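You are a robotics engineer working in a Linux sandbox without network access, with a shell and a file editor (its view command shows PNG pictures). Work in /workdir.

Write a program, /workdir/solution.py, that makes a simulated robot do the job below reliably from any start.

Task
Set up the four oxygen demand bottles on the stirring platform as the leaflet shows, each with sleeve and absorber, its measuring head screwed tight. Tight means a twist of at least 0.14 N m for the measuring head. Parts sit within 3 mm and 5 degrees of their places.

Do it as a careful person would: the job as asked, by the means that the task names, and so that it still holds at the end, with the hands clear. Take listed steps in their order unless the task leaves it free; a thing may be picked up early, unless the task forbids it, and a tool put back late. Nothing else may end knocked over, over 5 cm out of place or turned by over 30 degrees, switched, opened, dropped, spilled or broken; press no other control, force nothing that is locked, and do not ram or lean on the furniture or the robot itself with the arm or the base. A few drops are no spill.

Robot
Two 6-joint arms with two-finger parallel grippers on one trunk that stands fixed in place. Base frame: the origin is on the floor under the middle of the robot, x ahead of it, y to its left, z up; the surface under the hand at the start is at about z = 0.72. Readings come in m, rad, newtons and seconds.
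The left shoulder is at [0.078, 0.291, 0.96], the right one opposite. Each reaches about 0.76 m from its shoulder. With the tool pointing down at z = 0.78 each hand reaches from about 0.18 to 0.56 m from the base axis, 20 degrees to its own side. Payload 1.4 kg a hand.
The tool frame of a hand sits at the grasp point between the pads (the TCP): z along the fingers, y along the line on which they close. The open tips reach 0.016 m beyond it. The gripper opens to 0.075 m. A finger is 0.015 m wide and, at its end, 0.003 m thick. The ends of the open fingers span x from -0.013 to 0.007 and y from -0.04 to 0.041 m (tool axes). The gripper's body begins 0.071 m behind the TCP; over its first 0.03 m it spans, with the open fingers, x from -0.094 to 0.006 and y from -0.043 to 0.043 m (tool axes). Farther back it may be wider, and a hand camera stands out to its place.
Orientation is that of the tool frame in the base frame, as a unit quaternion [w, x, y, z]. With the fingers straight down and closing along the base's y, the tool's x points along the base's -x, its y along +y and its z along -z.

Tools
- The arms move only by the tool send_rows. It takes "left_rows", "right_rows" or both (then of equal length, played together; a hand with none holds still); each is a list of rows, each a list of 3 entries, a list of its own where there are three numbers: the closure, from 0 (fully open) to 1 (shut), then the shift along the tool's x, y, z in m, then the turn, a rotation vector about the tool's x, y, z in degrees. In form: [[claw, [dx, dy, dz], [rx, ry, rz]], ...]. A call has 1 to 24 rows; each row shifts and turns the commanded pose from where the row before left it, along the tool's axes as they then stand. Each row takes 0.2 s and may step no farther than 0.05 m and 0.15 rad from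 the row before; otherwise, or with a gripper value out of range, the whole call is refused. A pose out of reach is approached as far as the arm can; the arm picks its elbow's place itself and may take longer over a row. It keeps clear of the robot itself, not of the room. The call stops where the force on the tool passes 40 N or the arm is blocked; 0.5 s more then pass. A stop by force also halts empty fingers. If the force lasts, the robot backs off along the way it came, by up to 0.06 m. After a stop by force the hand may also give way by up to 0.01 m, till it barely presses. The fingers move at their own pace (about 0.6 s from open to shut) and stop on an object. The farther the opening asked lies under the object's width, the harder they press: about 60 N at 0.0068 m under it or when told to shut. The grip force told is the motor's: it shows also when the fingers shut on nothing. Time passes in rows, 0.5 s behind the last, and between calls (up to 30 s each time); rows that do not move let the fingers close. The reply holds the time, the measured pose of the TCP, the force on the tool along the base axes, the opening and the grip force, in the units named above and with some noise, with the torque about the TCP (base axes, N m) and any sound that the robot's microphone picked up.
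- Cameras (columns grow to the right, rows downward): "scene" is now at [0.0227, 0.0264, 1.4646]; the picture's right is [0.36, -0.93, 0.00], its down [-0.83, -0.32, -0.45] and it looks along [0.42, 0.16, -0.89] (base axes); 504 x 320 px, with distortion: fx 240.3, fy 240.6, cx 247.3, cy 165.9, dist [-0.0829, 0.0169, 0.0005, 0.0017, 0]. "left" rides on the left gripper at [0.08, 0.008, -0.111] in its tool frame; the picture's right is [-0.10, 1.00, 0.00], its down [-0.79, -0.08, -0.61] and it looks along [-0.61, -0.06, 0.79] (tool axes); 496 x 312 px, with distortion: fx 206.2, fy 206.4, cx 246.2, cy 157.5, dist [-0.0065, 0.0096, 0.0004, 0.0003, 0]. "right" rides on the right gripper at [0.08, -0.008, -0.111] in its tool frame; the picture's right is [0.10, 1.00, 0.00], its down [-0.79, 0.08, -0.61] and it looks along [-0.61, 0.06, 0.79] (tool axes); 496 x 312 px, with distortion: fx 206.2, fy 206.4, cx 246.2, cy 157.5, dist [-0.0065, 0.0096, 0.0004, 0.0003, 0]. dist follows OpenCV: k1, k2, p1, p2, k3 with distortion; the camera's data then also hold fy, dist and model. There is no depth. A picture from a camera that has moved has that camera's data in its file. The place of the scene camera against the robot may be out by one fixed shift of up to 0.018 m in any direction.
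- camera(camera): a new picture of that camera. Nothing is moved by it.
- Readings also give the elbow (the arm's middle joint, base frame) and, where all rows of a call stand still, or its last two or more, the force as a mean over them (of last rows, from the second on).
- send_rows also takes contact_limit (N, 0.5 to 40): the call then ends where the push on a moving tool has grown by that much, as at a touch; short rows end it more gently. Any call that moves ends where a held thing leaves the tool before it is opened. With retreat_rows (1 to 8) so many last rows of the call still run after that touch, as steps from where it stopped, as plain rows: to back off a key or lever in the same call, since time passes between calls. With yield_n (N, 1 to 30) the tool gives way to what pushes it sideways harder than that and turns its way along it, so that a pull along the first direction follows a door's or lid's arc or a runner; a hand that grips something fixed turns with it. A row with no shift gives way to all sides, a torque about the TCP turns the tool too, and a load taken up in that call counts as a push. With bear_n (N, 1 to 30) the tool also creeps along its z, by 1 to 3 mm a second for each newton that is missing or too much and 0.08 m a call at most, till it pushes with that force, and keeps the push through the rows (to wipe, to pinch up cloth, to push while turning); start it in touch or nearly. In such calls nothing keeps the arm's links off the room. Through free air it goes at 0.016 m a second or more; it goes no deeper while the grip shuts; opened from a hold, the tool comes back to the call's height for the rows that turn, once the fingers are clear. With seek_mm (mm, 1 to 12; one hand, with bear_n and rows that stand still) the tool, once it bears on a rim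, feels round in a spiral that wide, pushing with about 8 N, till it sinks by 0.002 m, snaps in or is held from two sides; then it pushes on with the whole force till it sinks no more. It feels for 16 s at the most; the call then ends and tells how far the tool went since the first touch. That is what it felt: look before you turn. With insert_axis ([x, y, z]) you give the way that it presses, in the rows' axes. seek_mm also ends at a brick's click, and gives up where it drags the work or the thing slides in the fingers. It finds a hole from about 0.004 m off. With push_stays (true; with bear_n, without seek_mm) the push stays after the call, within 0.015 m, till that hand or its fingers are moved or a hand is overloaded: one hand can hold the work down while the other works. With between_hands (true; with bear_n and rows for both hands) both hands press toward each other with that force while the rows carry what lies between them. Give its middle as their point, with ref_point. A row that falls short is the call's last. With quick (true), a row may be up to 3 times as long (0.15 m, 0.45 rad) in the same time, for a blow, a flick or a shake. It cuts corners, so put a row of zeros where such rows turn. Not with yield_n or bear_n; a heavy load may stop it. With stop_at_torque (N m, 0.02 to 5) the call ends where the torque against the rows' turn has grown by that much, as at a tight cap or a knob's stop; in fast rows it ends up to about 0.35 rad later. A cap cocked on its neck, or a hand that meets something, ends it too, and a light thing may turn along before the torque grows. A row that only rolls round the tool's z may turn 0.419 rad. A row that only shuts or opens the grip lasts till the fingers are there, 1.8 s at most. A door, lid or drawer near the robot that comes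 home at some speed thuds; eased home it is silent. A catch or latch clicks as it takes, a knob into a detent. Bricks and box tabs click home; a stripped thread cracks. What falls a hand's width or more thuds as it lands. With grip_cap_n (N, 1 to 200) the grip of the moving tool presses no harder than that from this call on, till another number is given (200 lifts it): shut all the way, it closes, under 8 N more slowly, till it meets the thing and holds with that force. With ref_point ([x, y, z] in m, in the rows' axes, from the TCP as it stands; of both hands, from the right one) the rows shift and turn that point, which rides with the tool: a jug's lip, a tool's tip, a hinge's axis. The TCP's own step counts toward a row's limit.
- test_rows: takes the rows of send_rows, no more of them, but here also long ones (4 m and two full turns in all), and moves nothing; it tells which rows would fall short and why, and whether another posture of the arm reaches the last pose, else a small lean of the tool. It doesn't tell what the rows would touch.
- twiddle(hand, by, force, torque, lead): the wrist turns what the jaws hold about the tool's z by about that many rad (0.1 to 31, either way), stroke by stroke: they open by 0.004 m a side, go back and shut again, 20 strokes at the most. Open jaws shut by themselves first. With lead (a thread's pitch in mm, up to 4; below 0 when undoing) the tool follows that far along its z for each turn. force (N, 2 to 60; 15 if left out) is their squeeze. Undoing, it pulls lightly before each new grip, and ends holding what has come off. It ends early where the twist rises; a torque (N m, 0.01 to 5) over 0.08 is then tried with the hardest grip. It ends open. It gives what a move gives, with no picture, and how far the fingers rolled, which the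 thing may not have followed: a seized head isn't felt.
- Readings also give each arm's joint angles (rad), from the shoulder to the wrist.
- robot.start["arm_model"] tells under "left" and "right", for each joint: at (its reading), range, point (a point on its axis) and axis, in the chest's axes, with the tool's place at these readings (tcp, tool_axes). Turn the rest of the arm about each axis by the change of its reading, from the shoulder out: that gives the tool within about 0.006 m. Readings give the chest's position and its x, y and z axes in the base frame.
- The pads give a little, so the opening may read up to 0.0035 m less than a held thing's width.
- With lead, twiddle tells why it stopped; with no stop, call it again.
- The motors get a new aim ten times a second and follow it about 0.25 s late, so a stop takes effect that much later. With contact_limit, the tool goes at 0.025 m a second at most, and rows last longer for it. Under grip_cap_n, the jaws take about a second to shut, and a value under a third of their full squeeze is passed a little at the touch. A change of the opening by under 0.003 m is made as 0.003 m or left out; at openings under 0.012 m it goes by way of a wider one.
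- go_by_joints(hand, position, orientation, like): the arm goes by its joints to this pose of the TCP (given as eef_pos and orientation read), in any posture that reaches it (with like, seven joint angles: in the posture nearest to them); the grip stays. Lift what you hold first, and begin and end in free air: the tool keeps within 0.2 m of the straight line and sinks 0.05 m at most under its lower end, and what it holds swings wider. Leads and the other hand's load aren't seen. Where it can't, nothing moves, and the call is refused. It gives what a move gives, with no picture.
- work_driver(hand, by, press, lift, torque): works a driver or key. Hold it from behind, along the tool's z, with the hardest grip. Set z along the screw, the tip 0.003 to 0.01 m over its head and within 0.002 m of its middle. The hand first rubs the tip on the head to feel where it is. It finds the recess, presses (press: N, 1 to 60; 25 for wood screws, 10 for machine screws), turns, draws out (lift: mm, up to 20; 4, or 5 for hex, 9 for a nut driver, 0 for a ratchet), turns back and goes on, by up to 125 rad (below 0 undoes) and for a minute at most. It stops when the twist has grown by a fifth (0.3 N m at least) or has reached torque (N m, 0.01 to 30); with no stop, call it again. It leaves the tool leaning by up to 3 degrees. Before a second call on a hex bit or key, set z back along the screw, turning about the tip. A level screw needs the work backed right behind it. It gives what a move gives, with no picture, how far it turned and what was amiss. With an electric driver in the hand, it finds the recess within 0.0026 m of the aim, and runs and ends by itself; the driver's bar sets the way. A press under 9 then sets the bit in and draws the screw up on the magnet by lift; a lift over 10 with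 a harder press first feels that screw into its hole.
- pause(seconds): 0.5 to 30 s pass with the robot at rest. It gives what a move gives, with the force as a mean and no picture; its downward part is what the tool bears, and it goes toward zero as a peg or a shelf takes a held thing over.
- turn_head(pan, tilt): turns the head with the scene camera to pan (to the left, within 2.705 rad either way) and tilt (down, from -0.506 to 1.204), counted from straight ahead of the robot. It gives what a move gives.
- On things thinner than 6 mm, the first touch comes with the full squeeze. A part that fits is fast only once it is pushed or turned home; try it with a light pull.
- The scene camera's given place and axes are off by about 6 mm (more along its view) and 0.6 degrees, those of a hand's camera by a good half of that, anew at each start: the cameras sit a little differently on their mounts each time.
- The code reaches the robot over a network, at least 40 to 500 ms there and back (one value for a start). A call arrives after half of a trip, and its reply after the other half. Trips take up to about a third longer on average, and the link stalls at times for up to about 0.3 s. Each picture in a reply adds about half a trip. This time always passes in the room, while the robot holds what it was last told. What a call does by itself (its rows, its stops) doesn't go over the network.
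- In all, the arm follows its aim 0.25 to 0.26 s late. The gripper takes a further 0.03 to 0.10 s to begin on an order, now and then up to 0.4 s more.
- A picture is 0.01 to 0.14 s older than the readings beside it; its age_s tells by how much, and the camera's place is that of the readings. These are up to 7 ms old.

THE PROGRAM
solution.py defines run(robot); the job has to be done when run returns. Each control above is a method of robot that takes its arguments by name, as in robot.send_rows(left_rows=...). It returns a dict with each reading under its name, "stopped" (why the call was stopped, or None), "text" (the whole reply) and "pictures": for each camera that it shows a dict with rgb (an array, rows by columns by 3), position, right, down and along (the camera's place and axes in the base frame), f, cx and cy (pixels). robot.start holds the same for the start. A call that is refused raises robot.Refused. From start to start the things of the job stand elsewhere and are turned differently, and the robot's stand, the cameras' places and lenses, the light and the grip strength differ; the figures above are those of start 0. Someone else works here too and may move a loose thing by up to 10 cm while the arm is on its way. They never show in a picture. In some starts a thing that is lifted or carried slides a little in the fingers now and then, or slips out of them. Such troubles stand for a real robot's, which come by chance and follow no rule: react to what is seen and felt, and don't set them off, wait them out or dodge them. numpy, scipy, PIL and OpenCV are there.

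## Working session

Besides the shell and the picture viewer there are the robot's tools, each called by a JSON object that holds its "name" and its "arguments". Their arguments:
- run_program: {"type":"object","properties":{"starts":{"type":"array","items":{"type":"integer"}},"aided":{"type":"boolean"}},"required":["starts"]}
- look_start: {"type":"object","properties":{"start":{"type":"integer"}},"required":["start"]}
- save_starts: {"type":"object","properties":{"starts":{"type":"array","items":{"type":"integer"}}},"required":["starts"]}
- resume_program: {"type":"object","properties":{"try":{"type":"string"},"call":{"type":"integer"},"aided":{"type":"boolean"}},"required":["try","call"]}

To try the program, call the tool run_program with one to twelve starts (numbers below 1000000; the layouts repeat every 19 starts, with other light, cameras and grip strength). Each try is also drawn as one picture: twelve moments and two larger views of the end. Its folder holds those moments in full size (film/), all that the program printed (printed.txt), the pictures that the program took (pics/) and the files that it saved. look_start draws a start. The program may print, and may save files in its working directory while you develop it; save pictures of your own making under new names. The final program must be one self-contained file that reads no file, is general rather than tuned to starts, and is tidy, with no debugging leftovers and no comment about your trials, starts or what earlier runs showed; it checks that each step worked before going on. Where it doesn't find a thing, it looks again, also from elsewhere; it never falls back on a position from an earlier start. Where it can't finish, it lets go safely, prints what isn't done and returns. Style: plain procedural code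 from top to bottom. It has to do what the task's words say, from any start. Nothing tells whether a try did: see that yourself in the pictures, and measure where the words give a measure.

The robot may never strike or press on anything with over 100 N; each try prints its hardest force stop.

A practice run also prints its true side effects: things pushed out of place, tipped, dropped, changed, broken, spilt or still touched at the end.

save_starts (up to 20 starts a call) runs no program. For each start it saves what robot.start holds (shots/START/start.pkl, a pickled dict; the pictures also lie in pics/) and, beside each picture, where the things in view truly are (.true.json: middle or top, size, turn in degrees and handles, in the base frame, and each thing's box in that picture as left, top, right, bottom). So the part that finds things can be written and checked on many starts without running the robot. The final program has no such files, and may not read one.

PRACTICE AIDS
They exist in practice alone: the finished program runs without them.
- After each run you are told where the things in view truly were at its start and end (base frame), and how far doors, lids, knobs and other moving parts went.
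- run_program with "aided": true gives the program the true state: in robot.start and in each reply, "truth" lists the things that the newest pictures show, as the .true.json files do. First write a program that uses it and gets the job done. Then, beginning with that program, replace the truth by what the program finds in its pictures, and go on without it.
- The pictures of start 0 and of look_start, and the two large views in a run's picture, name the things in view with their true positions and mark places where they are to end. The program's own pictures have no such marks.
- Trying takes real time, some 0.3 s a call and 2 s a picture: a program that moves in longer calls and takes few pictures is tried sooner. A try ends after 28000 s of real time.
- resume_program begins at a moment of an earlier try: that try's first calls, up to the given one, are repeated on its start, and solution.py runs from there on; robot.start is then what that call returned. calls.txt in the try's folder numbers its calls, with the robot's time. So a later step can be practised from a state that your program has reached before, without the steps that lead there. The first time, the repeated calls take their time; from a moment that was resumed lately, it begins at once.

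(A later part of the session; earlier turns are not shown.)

View /workdir/v/o199.png

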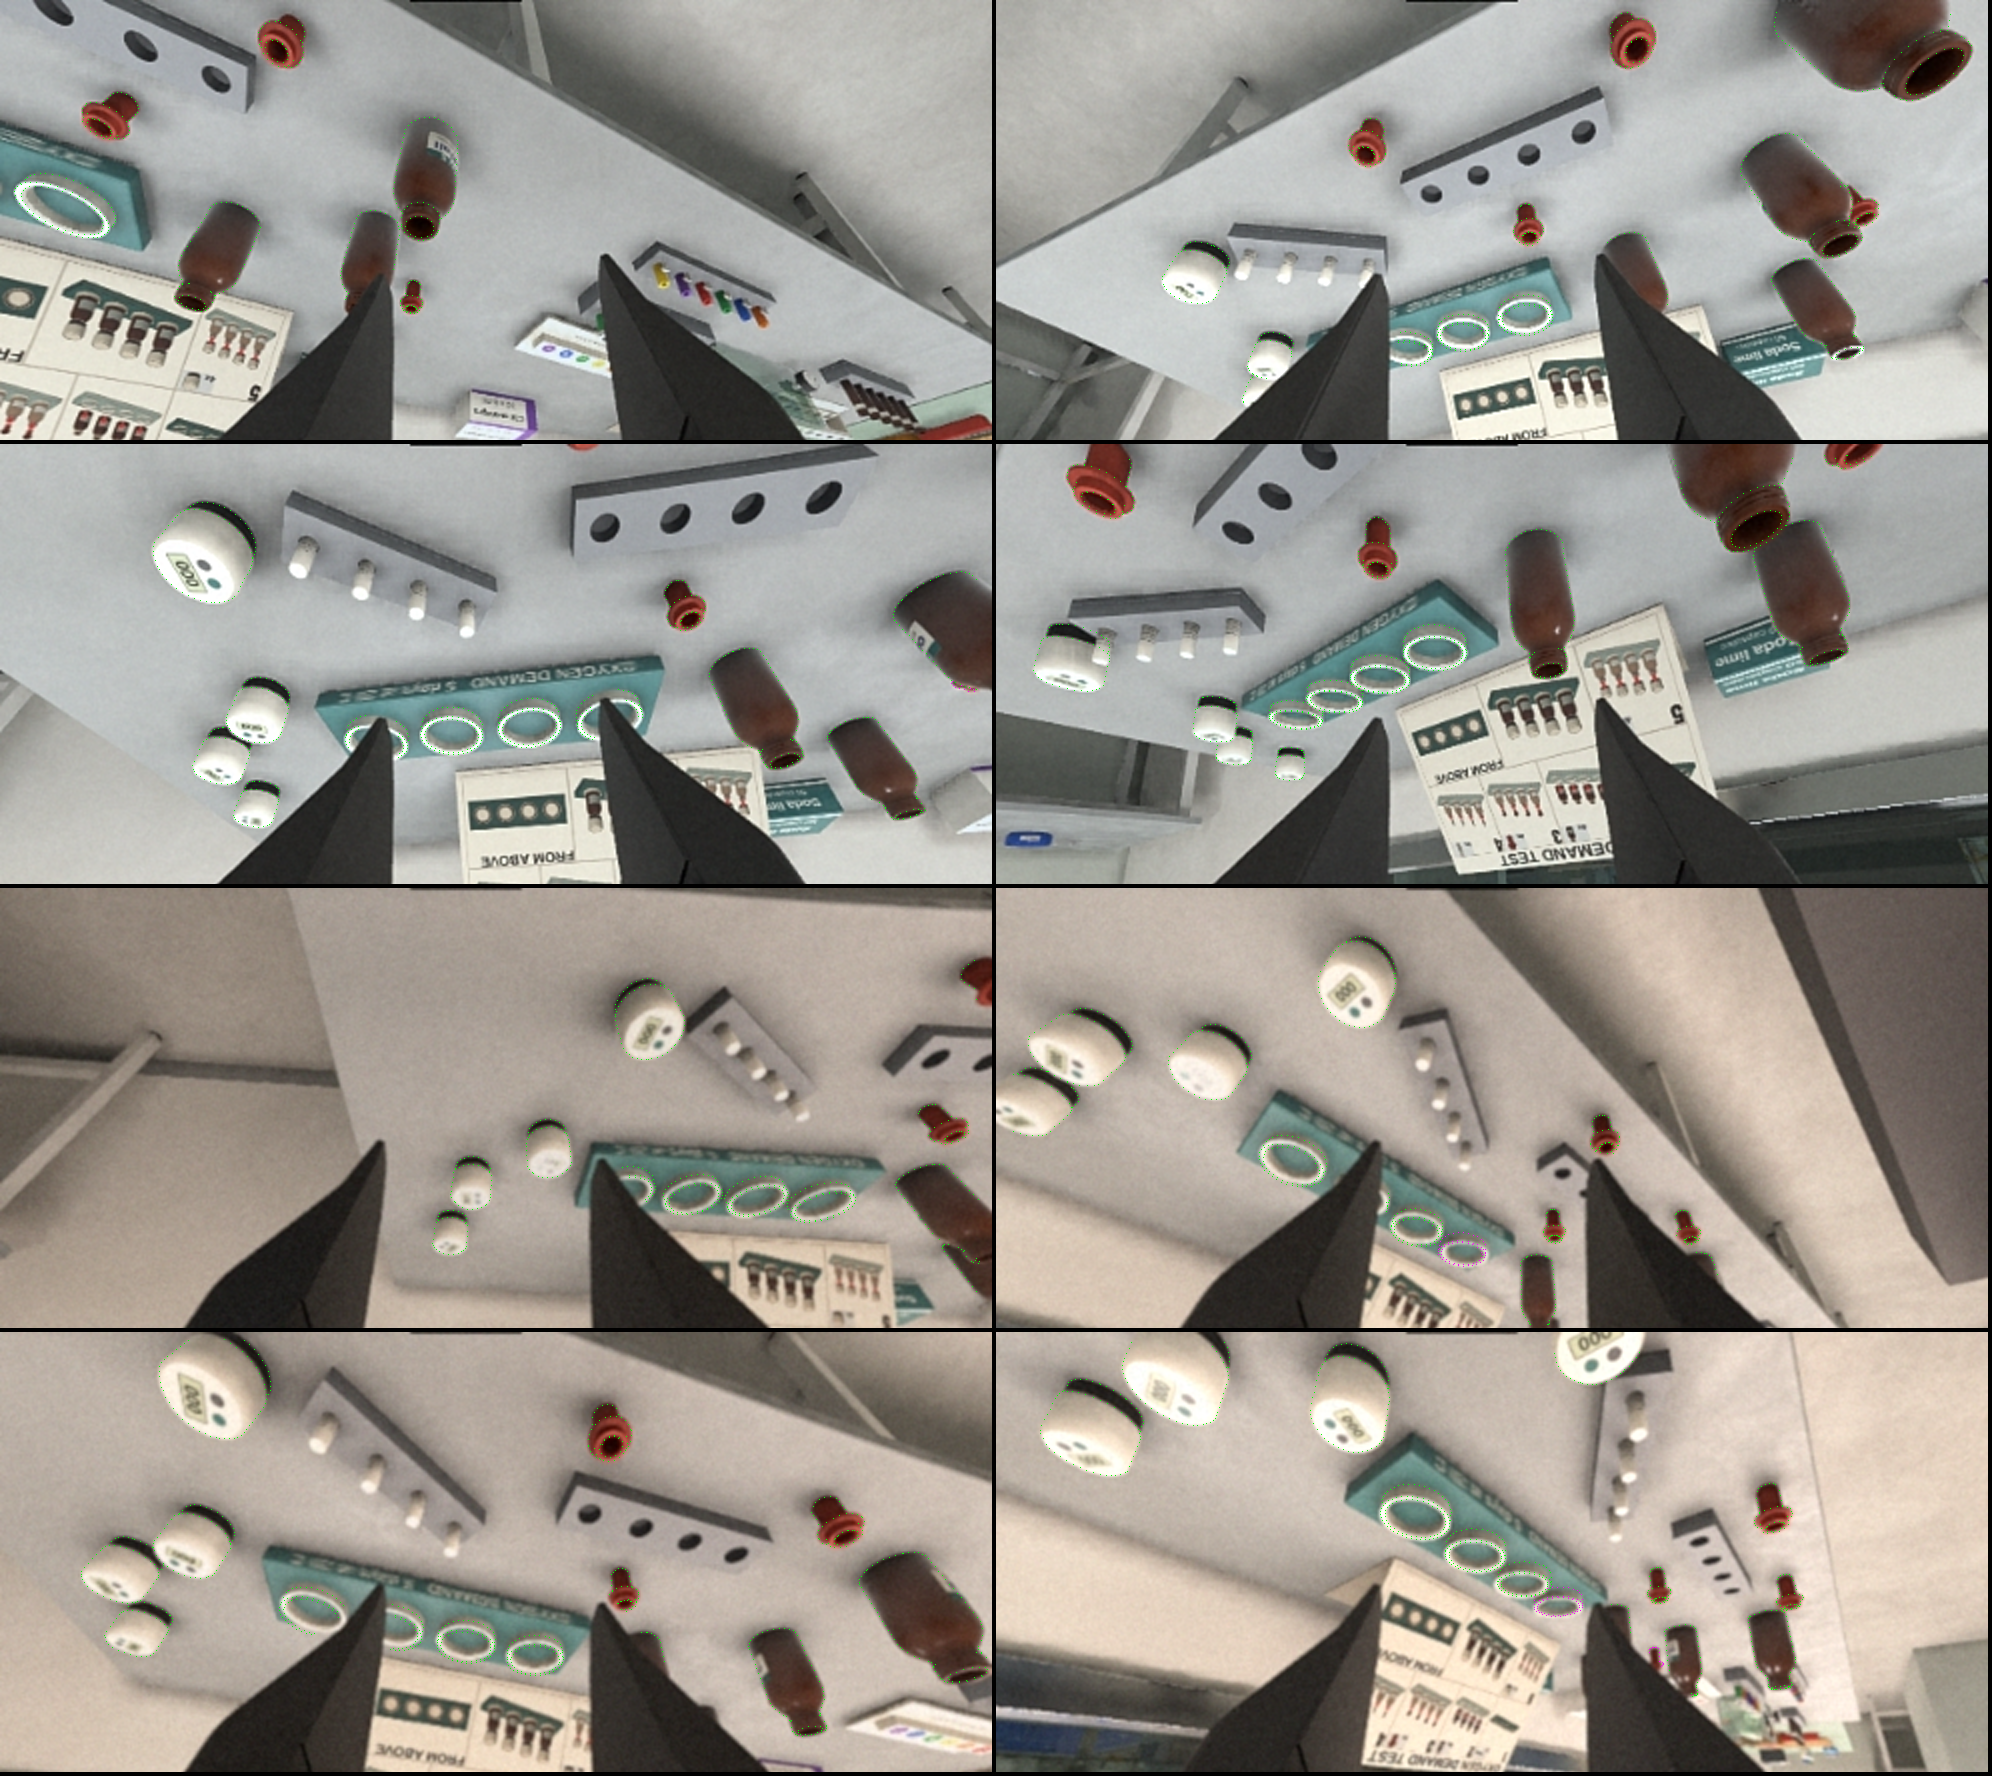

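```bash
cd /workdir && ls && wc -l src/*.py && cat src/a_head.py
```

```text
ba.pkl
crop.py
e1.py
e10.py
e11.py
e12.py
e13.py
e14.py
e15.py
e16.py
e2.py
e3.py
e4.py
e5.py
e6.py
e7.py
e8.py
e9.py
ed.py
finger.pkl
geo.py
kin.py
lay.py
lib0.py
lib1.py
lib2.py
off.py
pics
reg.pkl
runs
shots
solution.py
src
start0
t1.py
t10.py
t11.py
t12.py
t13.py
t14.py
t15.py
t16.py
t17.py
t18.py
t19.py
t2.py
t20.py
t21.py
t22.py
t23.py
t3.py
t4.py
t5.py
t6.py
t7.py
t8.py
t9.py
truth3.py
v
vis0.py
  189 src/a_head.py
  115 src/b_belief.py
  507 src/c_vision.py
  811 total
"""Set up four oxygen demand bottles on the stirring platform.

The parts are found in the pictures by colour and outline. One Kalman filter holds their places
together with the errors of the arms and cameras, and every picture refines it. Following the
leaflet, the bottles go into the rings, the sleeves into the necks and the absorbers into the
sleeves; then each head is run down its thread and tightened while the other hand holds the bottle.
"""
import itertools

import cv2
import numpy as np
from scipy.linalg import block_diag
from scipy.spatial.transform import Rotation

UP = np.array([0.0, 0.0, 1.0])
TABLE = 0.72
SIDE = {'left': 1.0, 'right': -1.0}
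OTHER = {'left': 'right', 'right': 'left'}

# Every part is round. Profiles are (radius, height) in mm, from the foot up the outside.
PROFILE = {kind: np.array(points) / 1000 for kind, points in {
    'ring': [[29, 0], [35.1, 0], [35.1, 14], [30.7, 14], [29, 0]],
    'head': [[0, 0], [22.4, 0], [23.65, 1], [23.65, 17], [25.85, 17.1], [25.9, 49.8], [23, 54],
             [0, 54]],
    'sleeve': [[0, 0], [6.9, 0], [9.7, 4.5], [9.7, 34.1], [15.1, 34.1], [15.1, 37], [10.9, 37],
               [10.9, 46], [7.8, 46], [6.5, 45], [6.5, 4], [0, 4]],
    'bottle': [[0, 0], [24.6, 0], [26.8, 1.9], [26.8, 82.4], [24.2, 91], [19.3, 99], [14.7, 104.5],
               [14.9, 112.5], [15.5, 113], [15.5, 122], [14.7, 125], [11.5, 125], [11.5, 100],
               [0, 100]],
    'absorber': [[0, 0], [5.93, 0], [5.93, 49.5], [5.5, 50], [0, 50]],
}.items()}
CREASES = {'ring': [1, 2, 3], 'head': [4], 'sleeve': [8], 'bottle': [11], 'absorber': []}
RADIUS = {kind: profile[:, 0].max() for kind, profile in PROFILE.items()}
HEIGHT = {kind: profile[:, 1].max() for kind, profile in PROFILE.items()}
LEVEL = {'ring': TABLE + 0.028, 'head': TABLE, 'sleeve': TABLE, 'bottle': TABLE,
         'absorber': TABLE + 0.007}

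# The arms, in joint angles from the shoulder to the wrist.
LOWEST = np.array([-1.7, -1.4, 0.6, -1.47, 0.25, -1.95])
HIGHEST = np.array([2.0, 1.9, 2.85, 1.47, 2.9, 1.95])
STIFFNESS = np.array([80.0, 80.0, 80.0, 10.0, 10.0, 10.0])
FRICTION = np.radians([0.2, 0.55, 0.27, 0.2, 0.2, 0.2])
PLAY = np.radians([0.17, 0.08, 0.08, 0.12, 0.12, 0.12])
FULL_OPENING = 0.075

# A finger's outline as its camera sees it: x, distance outward from the pad, z (tool axes).
FINGER = np.array([[6.7, 18.4, -39.3], [6.7, 11.4, -22.3], [6.7, 7, -11.4], [6.7, 2.46, 14.9],
                   [6.7, 0, 15.6], [-4.1, 0, 16.7], [-17.9, 0, 1.7], [-44.5, 0, -40.3]]) / 1000

# Balls that cover the hand: x, y, z, radius. Those of a finger count y from its pad.
FINGER_BALLS = np.array([
    [1, 1.5, 13, 3], [3, 3, 2, 4], [-9, 3, 2, 4], [2, 5, -11, 6], [-17, 5, -11, 6], [0, 8, -24, 8],
    [-24, 7, -24, 8], [-4, 11, -39, 11], [-20, 11, -39, 11], [-34, 11, -39, 11], [-6, 12, -56, 13],
    [-28, 12, -56, 13], [-50, 12, -58, 13], [-76, 12, -62, 12]]) / 1000
PALM_BALLS = np.array(
    [[x, y, -76, 13] for x in (-5, -31, -57, -83) for y in (-32, 0, 32)]
    + [[-44, 0, z, 31] for z in (-105, -135, -166, -190)]
    + [[-82, 0, -92, 18], [-90, 0, -166, 36], [-108, 0, -166, 34], [83, 0, -117, 17]]
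    + [[x, 0, -120, 8] for x in (5, 25, 45, 62)]) / 1000

# Obstacles are upright rounded boxes: x, y, heading, half length, half width, rounding, top.
CHEST = [0.0, 0.0, 0.0, 0.155, 0.43, 0.0, 0.86]
BODY = [CHEST, [0.0, 0.0, 0.0, 0.0, 0.0, 0.05, 1.5],
        [0.06, 0.3, 0.0, 0.0, 0.0, 0.055, 1.0], [0.06, -0.3, 0.0, 0.0, 0.0, 0.055, 1.0]]

job = {}
belief = {}
arms = {}
things = []


# ---------------------------------------------------------------- geometry

def rotation(vector):
    return cv2.Rodrigues(np.array(vector, float))[0]


def unit(vectors):
    return vectors / (np.linalg.norm(vectors, axis=-1, keepdims=True) + 1e-12)


def ramp(value, zero, one):
    return np.clip((value - zero) / (one - zero), 0, 1).astype(np.float32)


def heading(angle):
    return np.stack([np.cos(angle), np.sin(angle), np.zeros_like(angle)], -1)


def bearing(start, end):
    return np.arctan2(end[..., 1] - start[..., 1], end[..., 0] - start[..., 0])


def distance(a, b):
    return np.hypot(a[..., 0] - b[..., 0], a[..., 1] - b[..., 1])


def shoulder(hand):
    return np.array([0.06, 0.3 * SIDE[hand], 0.96])


def tool(azimuth, tilt):
    """Tool axes with a level closing line; the fingers lean from straight down toward azimuth."""
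    azimuth, tilt = np.broadcast_arrays(azimuth, tilt)
    out, cos, sin = heading(azimuth), np.cos(tilt)[..., None], np.sin(tilt)[..., None]
    return np.stack([-out * cos - UP * sin, np.cross(UP, out), out * sin - UP * cos], -1)


def azimuth_and_tilt(axes):
    azimuth = np.arctan2(-axes[0, 1], axes[1, 1])
    return azimuth, np.arctan2(axes[:, 2] @ heading(azimuth), -axes[2, 2])


def forward(hand, q):
    """The TCP, the tool axes and the Jacobian at these joint angles."""
    side = SIDE[hand]
    steps = [(0, 0, 0), (0.02, 0, 0), (0, 0, 0.264), (0.245, 0, 0.06), (0.074, 0, 0), (0, 0, 0)]
    hinges = np.array([(0, 0, -side), (0, 1, 0), (0, 1, 0), (0, 1, 0), (0, 0, side), (-side, 0, 0)])
    point, axes, pivots, spins = shoulder(hand), np.eye(3), [], []
    for step, hinge, angle in zip(steps, hinges, q - np.radians([0, 0, 90, 0, 90, 0])):
        point = point + axes @ step
        pivots.append(point)
        spins.append(axes @ hinge)
        axes = axes @ rotation(hinge * angle)
    axes = axes @ rotation([0, np.pi / 2, 0])
    point = point + axes @ [0.044, 0, 0.1663]
    return point, axes, np.hstack([np.cross(spins, point - np.array(pivots)), spins]).T


def inverse(hand, point, axes):
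    """Joint angles with the elbow up, for one pose or for arrays of poses."""
    wrist = point - 0.1663 * axes[..., 2] - 0.044 * axes[..., 0] - shoulder(hand)
    swing = np.arctan2(wrist[..., 1], wrist[..., 0])
    out, across = heading(swing), heading(swing + np.pi / 2)
    x, z = [((axes[..., k] * out).sum(-1), (axes[..., k] * across).sum(-1), axes[..., 2, k])
            for k in (0, 2)]
    pitch = np.arctan2(z[0], z[2]) % (2 * np.pi) - np.pi / 2
    yaw, cos, sin = np.arcsin(np.clip(z[1], -1, 1)), np.cos(pitch), np.sin(pitch)
    roll = np.arctan2(np.cos(yaw) * x[1] + np.sin(yaw) * (sin * x[2] - cos * x[0]),
                      -sin * x[0] - cos * x[2])
    reach = np.hypot(wrist[..., 0], wrist[..., 1]) - 0.02 - 0.074 * cos
    rise = wrist[..., 2] + 0.074 * sin
    upper, fore = 0.264, np.hypot(0.245, 0.06)
    bend = np.arccos(np.clip((reach ** 2 + rise ** 2 - upper ** 2 - fore ** 2)
                             / (2 * upper * fore), -1, 1))
    lift = np.arctan2(reach, rise) - np.arctan2(fore * np.sin(bend), upper + fore * np.cos(bend))
    elbow = bend + np.arctan2(0.06, 0.245)
    return np.stack([-SIDE[hand] * swing, lift, elbow, pitch - lift - elbow + np.pi / 2,
                     np.pi / 2 + SIDE[hand] * yaw, -SIDE[hand] * roll], -1)


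def joint_margin(q):
    return np.minimum(q - LOWEST, HIGHEST - q).min(-1)


def arm_balls(hand, point, axes, opening):
    """Centres and radii of the balls of the fingers, then of the palm, then of the forearm."""
    finger = FINGER_BALLS + [0, opening / 2, 0, 0]
    local = np.vstack([finger, finger * [1, -1, 1, 1], PALM_BALLS])
    q = inverse(hand, point, axes)
    out, lift, fore = heading(-SIDE[hand] * q[..., 0]), q[..., 1:2], q[..., 1:2] + q[..., 2:3]
    elbow = shoulder(hand) + out * (0.02 + 0.264 * np.sin(lift)) + UP * 0.264 * np.cos(lift)
    root = elbow + 0.06 * (UP * np.sin(fore) - out * np.cos(fore))
    along = out * np.sin(fore) + UP * np.cos(fore)
    forearm = np.stack([elbow] + [root + along * d for d in (0.06, 0.12, 0.18, 0.245)], -2)
    centres = point[..., None, :] + local[:, :3] @ np.swapaxes(axes, -1, -2)
    return np.concatenate([centres, forearm], -2), np.r_[local[:, 3], .06, .045, .04, .04, .045]


def box_gap(centres, radii, boxes):
    """The least distance of each set of balls from the boxes."""
    x, y, angle, length, width, rounding, top = np.reshape(boxes, (-1, 7)).T
    dx, dy = centres[..., 0:1] - x, centres[..., 1:2] - y
    along = np.abs(dx * np.cos(angle) + dy * np.sin(angle)) - length
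    across = np.abs(dy * np.cos(angle) - dx * np.sin(angle)) - width
    aside = np.hypot(np.maximum(along, 0), np.maximum(across, 0)) - rounding
    above = centres[..., 2:3] - top
    gap = np.hypot(np.maximum(aside, 0), np.maximum(above, 0))
    gap += np.minimum(np.maximum(aside, above), 0)
    return (gap.min(-1, initial=1.0) - radii).min(-1)


def ball_gap(centres, radii, other_centres, other_radii):
    """The least distance of each set of balls from one other set."""
    squares = ((centres ** 2).sum(-1)[..., None] + (other_centres ** 2).sum(-1)
               - 2 * centres @ other_centres.T)
    return (np.sqrt(np.maximum(squares, 0)) - radii[:, None] - other_radii).min((-1, -2))
```

```bash
cd /workdir && cat src/b_belief.py
```

```text
# ---------------------------------------------------------------- what the robot believes

def new_unknowns(mean, sigma):
    """Add numbers to the filter and return where they sit in it."""
    at = len(belief['mean']) + np.arange(len(mean))
    belief['mean'] = np.r_[belief['mean'], mean]
    belief['cov'] = block_diag(belief['cov'], np.diag(np.square(sigma)))
    return at


def loosen(at, sigma):
    belief['cov'][at, at] += np.square(sigma)


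def restate(at, mean, sigma, slopes=None):
    """Replace some numbers; they follow the other unknowns by their slopes, give or take sigma."""
    slopes = np.zeros((len(at), len(belief['mean']))) if slopes is None else slopes
    link = slopes @ belief['cov']
    belief['mean'][at] = mean
    belief['cov'][at, :], belief['cov'][:, at] = link, link.T
    belief['cov'][np.ix_(at, at)] = link @ slopes.T + np.diag(np.square(sigma))


def begin_belief():
    """An arm's errors are 6 joint offsets, 6 that change as it moves, and shifts of tool and base."""
    belief.update(mean=np.zeros(0), cov=np.zeros((0, 0)))
    belief['scene'] = new_unknowns(np.zeros(6), [0.008] * 3 + [0.01] * 3)
    for hand in SIDE:
        sigma = np.r_[np.radians([0.5, 0.5, 0.5, 3, 3, 3]), PLAY, [0.003] * 3, 0.005, 0.005, 0.003]
        arms[hand] = {'at': new_unknowns(np.zeros(18), sigma), 'claw': 0.0, 'load': 0.0,
                      'press': 0.0, 'mount': np.zeros(3), 'grip': np.eye(3)}


def take_readings(reply):
    """Store the arms' readings; the farther an arm has moved, the less is known of its play."""
    for hand, arm in arms.items():
        q = np.delete(reply[hand + '_joint angles'], 2)
        point, _, jacobian = forward(hand, q)
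        lever = jacobian[:3]
        q += lever.T @ np.linalg.solve(lever @ lever.T + 0.01 * np.eye(3),
                                       reply[hand + '_eef_pos'] - point)
        moved = np.maximum(np.abs(q - arm.get('q', q)) - 0.001, 0)
        kept = np.exp(-moved.sum() - moved / [0.01, 0.3, 0.3, 0.3, 0.3, 0.3])
        at = arm['at'][6:12]
        belief['mean'][at] *= kept
        belief['cov'][at, :] *= kept[:, None]
        belief['cov'][:, at] *= kept
        loosen(at, PLAY * np.sqrt(1 - kept ** 2))
        arm.update(q=q, opening=reply[hand + '_opening'], squeeze=reply[hand + '_grasp_force'],
                   twist=reply[hand + '_wrist_torque'][2])


def sag(hand, q, weight):
    """By how much the joints' aim must lead for the hand to carry this weight."""
    return forward(hand, q)[2][2] * weight / STIFFNESS if weight else np.zeros(6)


def joint_errors(hand):
    """True joint angles less those read, with the bending under the load."""
    arm = arms[hand]
    errors = belief['mean'][arm['at']]
    return errors[:6] + errors[6:12] - 0.18 * sag(hand, arm['q'], arm['load'])


def hand_frame(hand):
    """The true TCP and tool axes, and how they shift and turn with each unknown of the filter."""
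    arm = arms[hand]
    point, axes, jacobian = forward(hand, arm['q'] + joint_errors(hand))
    errors = belief['mean'][arm['at']]
    slopes = np.zeros((6, len(belief['mean'])))
    slopes[:, arm['at']] = np.hstack([jacobian, jacobian, np.eye(6, 3) @ axes, np.eye(6, 3)])
    return point + axes @ errors[12:15] + errors[15:], axes, slopes


def joints_for(hand, point, axes):
    """The readings at which the hand truly has this pose."""
    errors = belief['mean'][arms[hand]['at']]
    return inverse(hand, point - axes @ errors[12:15] - errors[15:], axes) - joint_errors(hand)


def carried(slopes, lever):
    """The slopes of a frame, taken at a point that rides with it."""
    return np.vstack([slopes[:3] + np.cross(slopes[3:].T, lever).T, slopes[3:]])


def thing_frame(thing):
    """A thing's foot, its axes and their slopes; a held thing's numbers count from the hand."""
    x = belief['mean'][thing['at']]
    if thing['hand']:
        point, axes, slopes = hand_frame(thing['hand'])
        axes = axes @ arms[thing['hand']]['grip']
    else:
        point, axes, slopes = np.zeros(3), np.eye(3), np.zeros((6, len(belief['mean'])))
    slopes = carried(slopes, axes @ x[:3])
    slopes[:3, thing['at'][:3]] = axes
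    slopes[3:, thing['at'][3:]] = axes[:, :2]
    return point + axes @ x[:3], axes @ rotation([x[3], x[4], 0]), slopes


def foot(thing):
    return thing_frame(thing)[0] if thing['hand'] else belief['mean'][thing['at'][:3]]


def every(kind):
    return [thing for thing in things if thing['kind'] == kind]


def loose(kind):
    return [thing for thing in every(kind) if not thing['on'] and not thing['hand']]


def held(hand):
    return next((thing for thing in things if thing['hand'] == hand), None)
```

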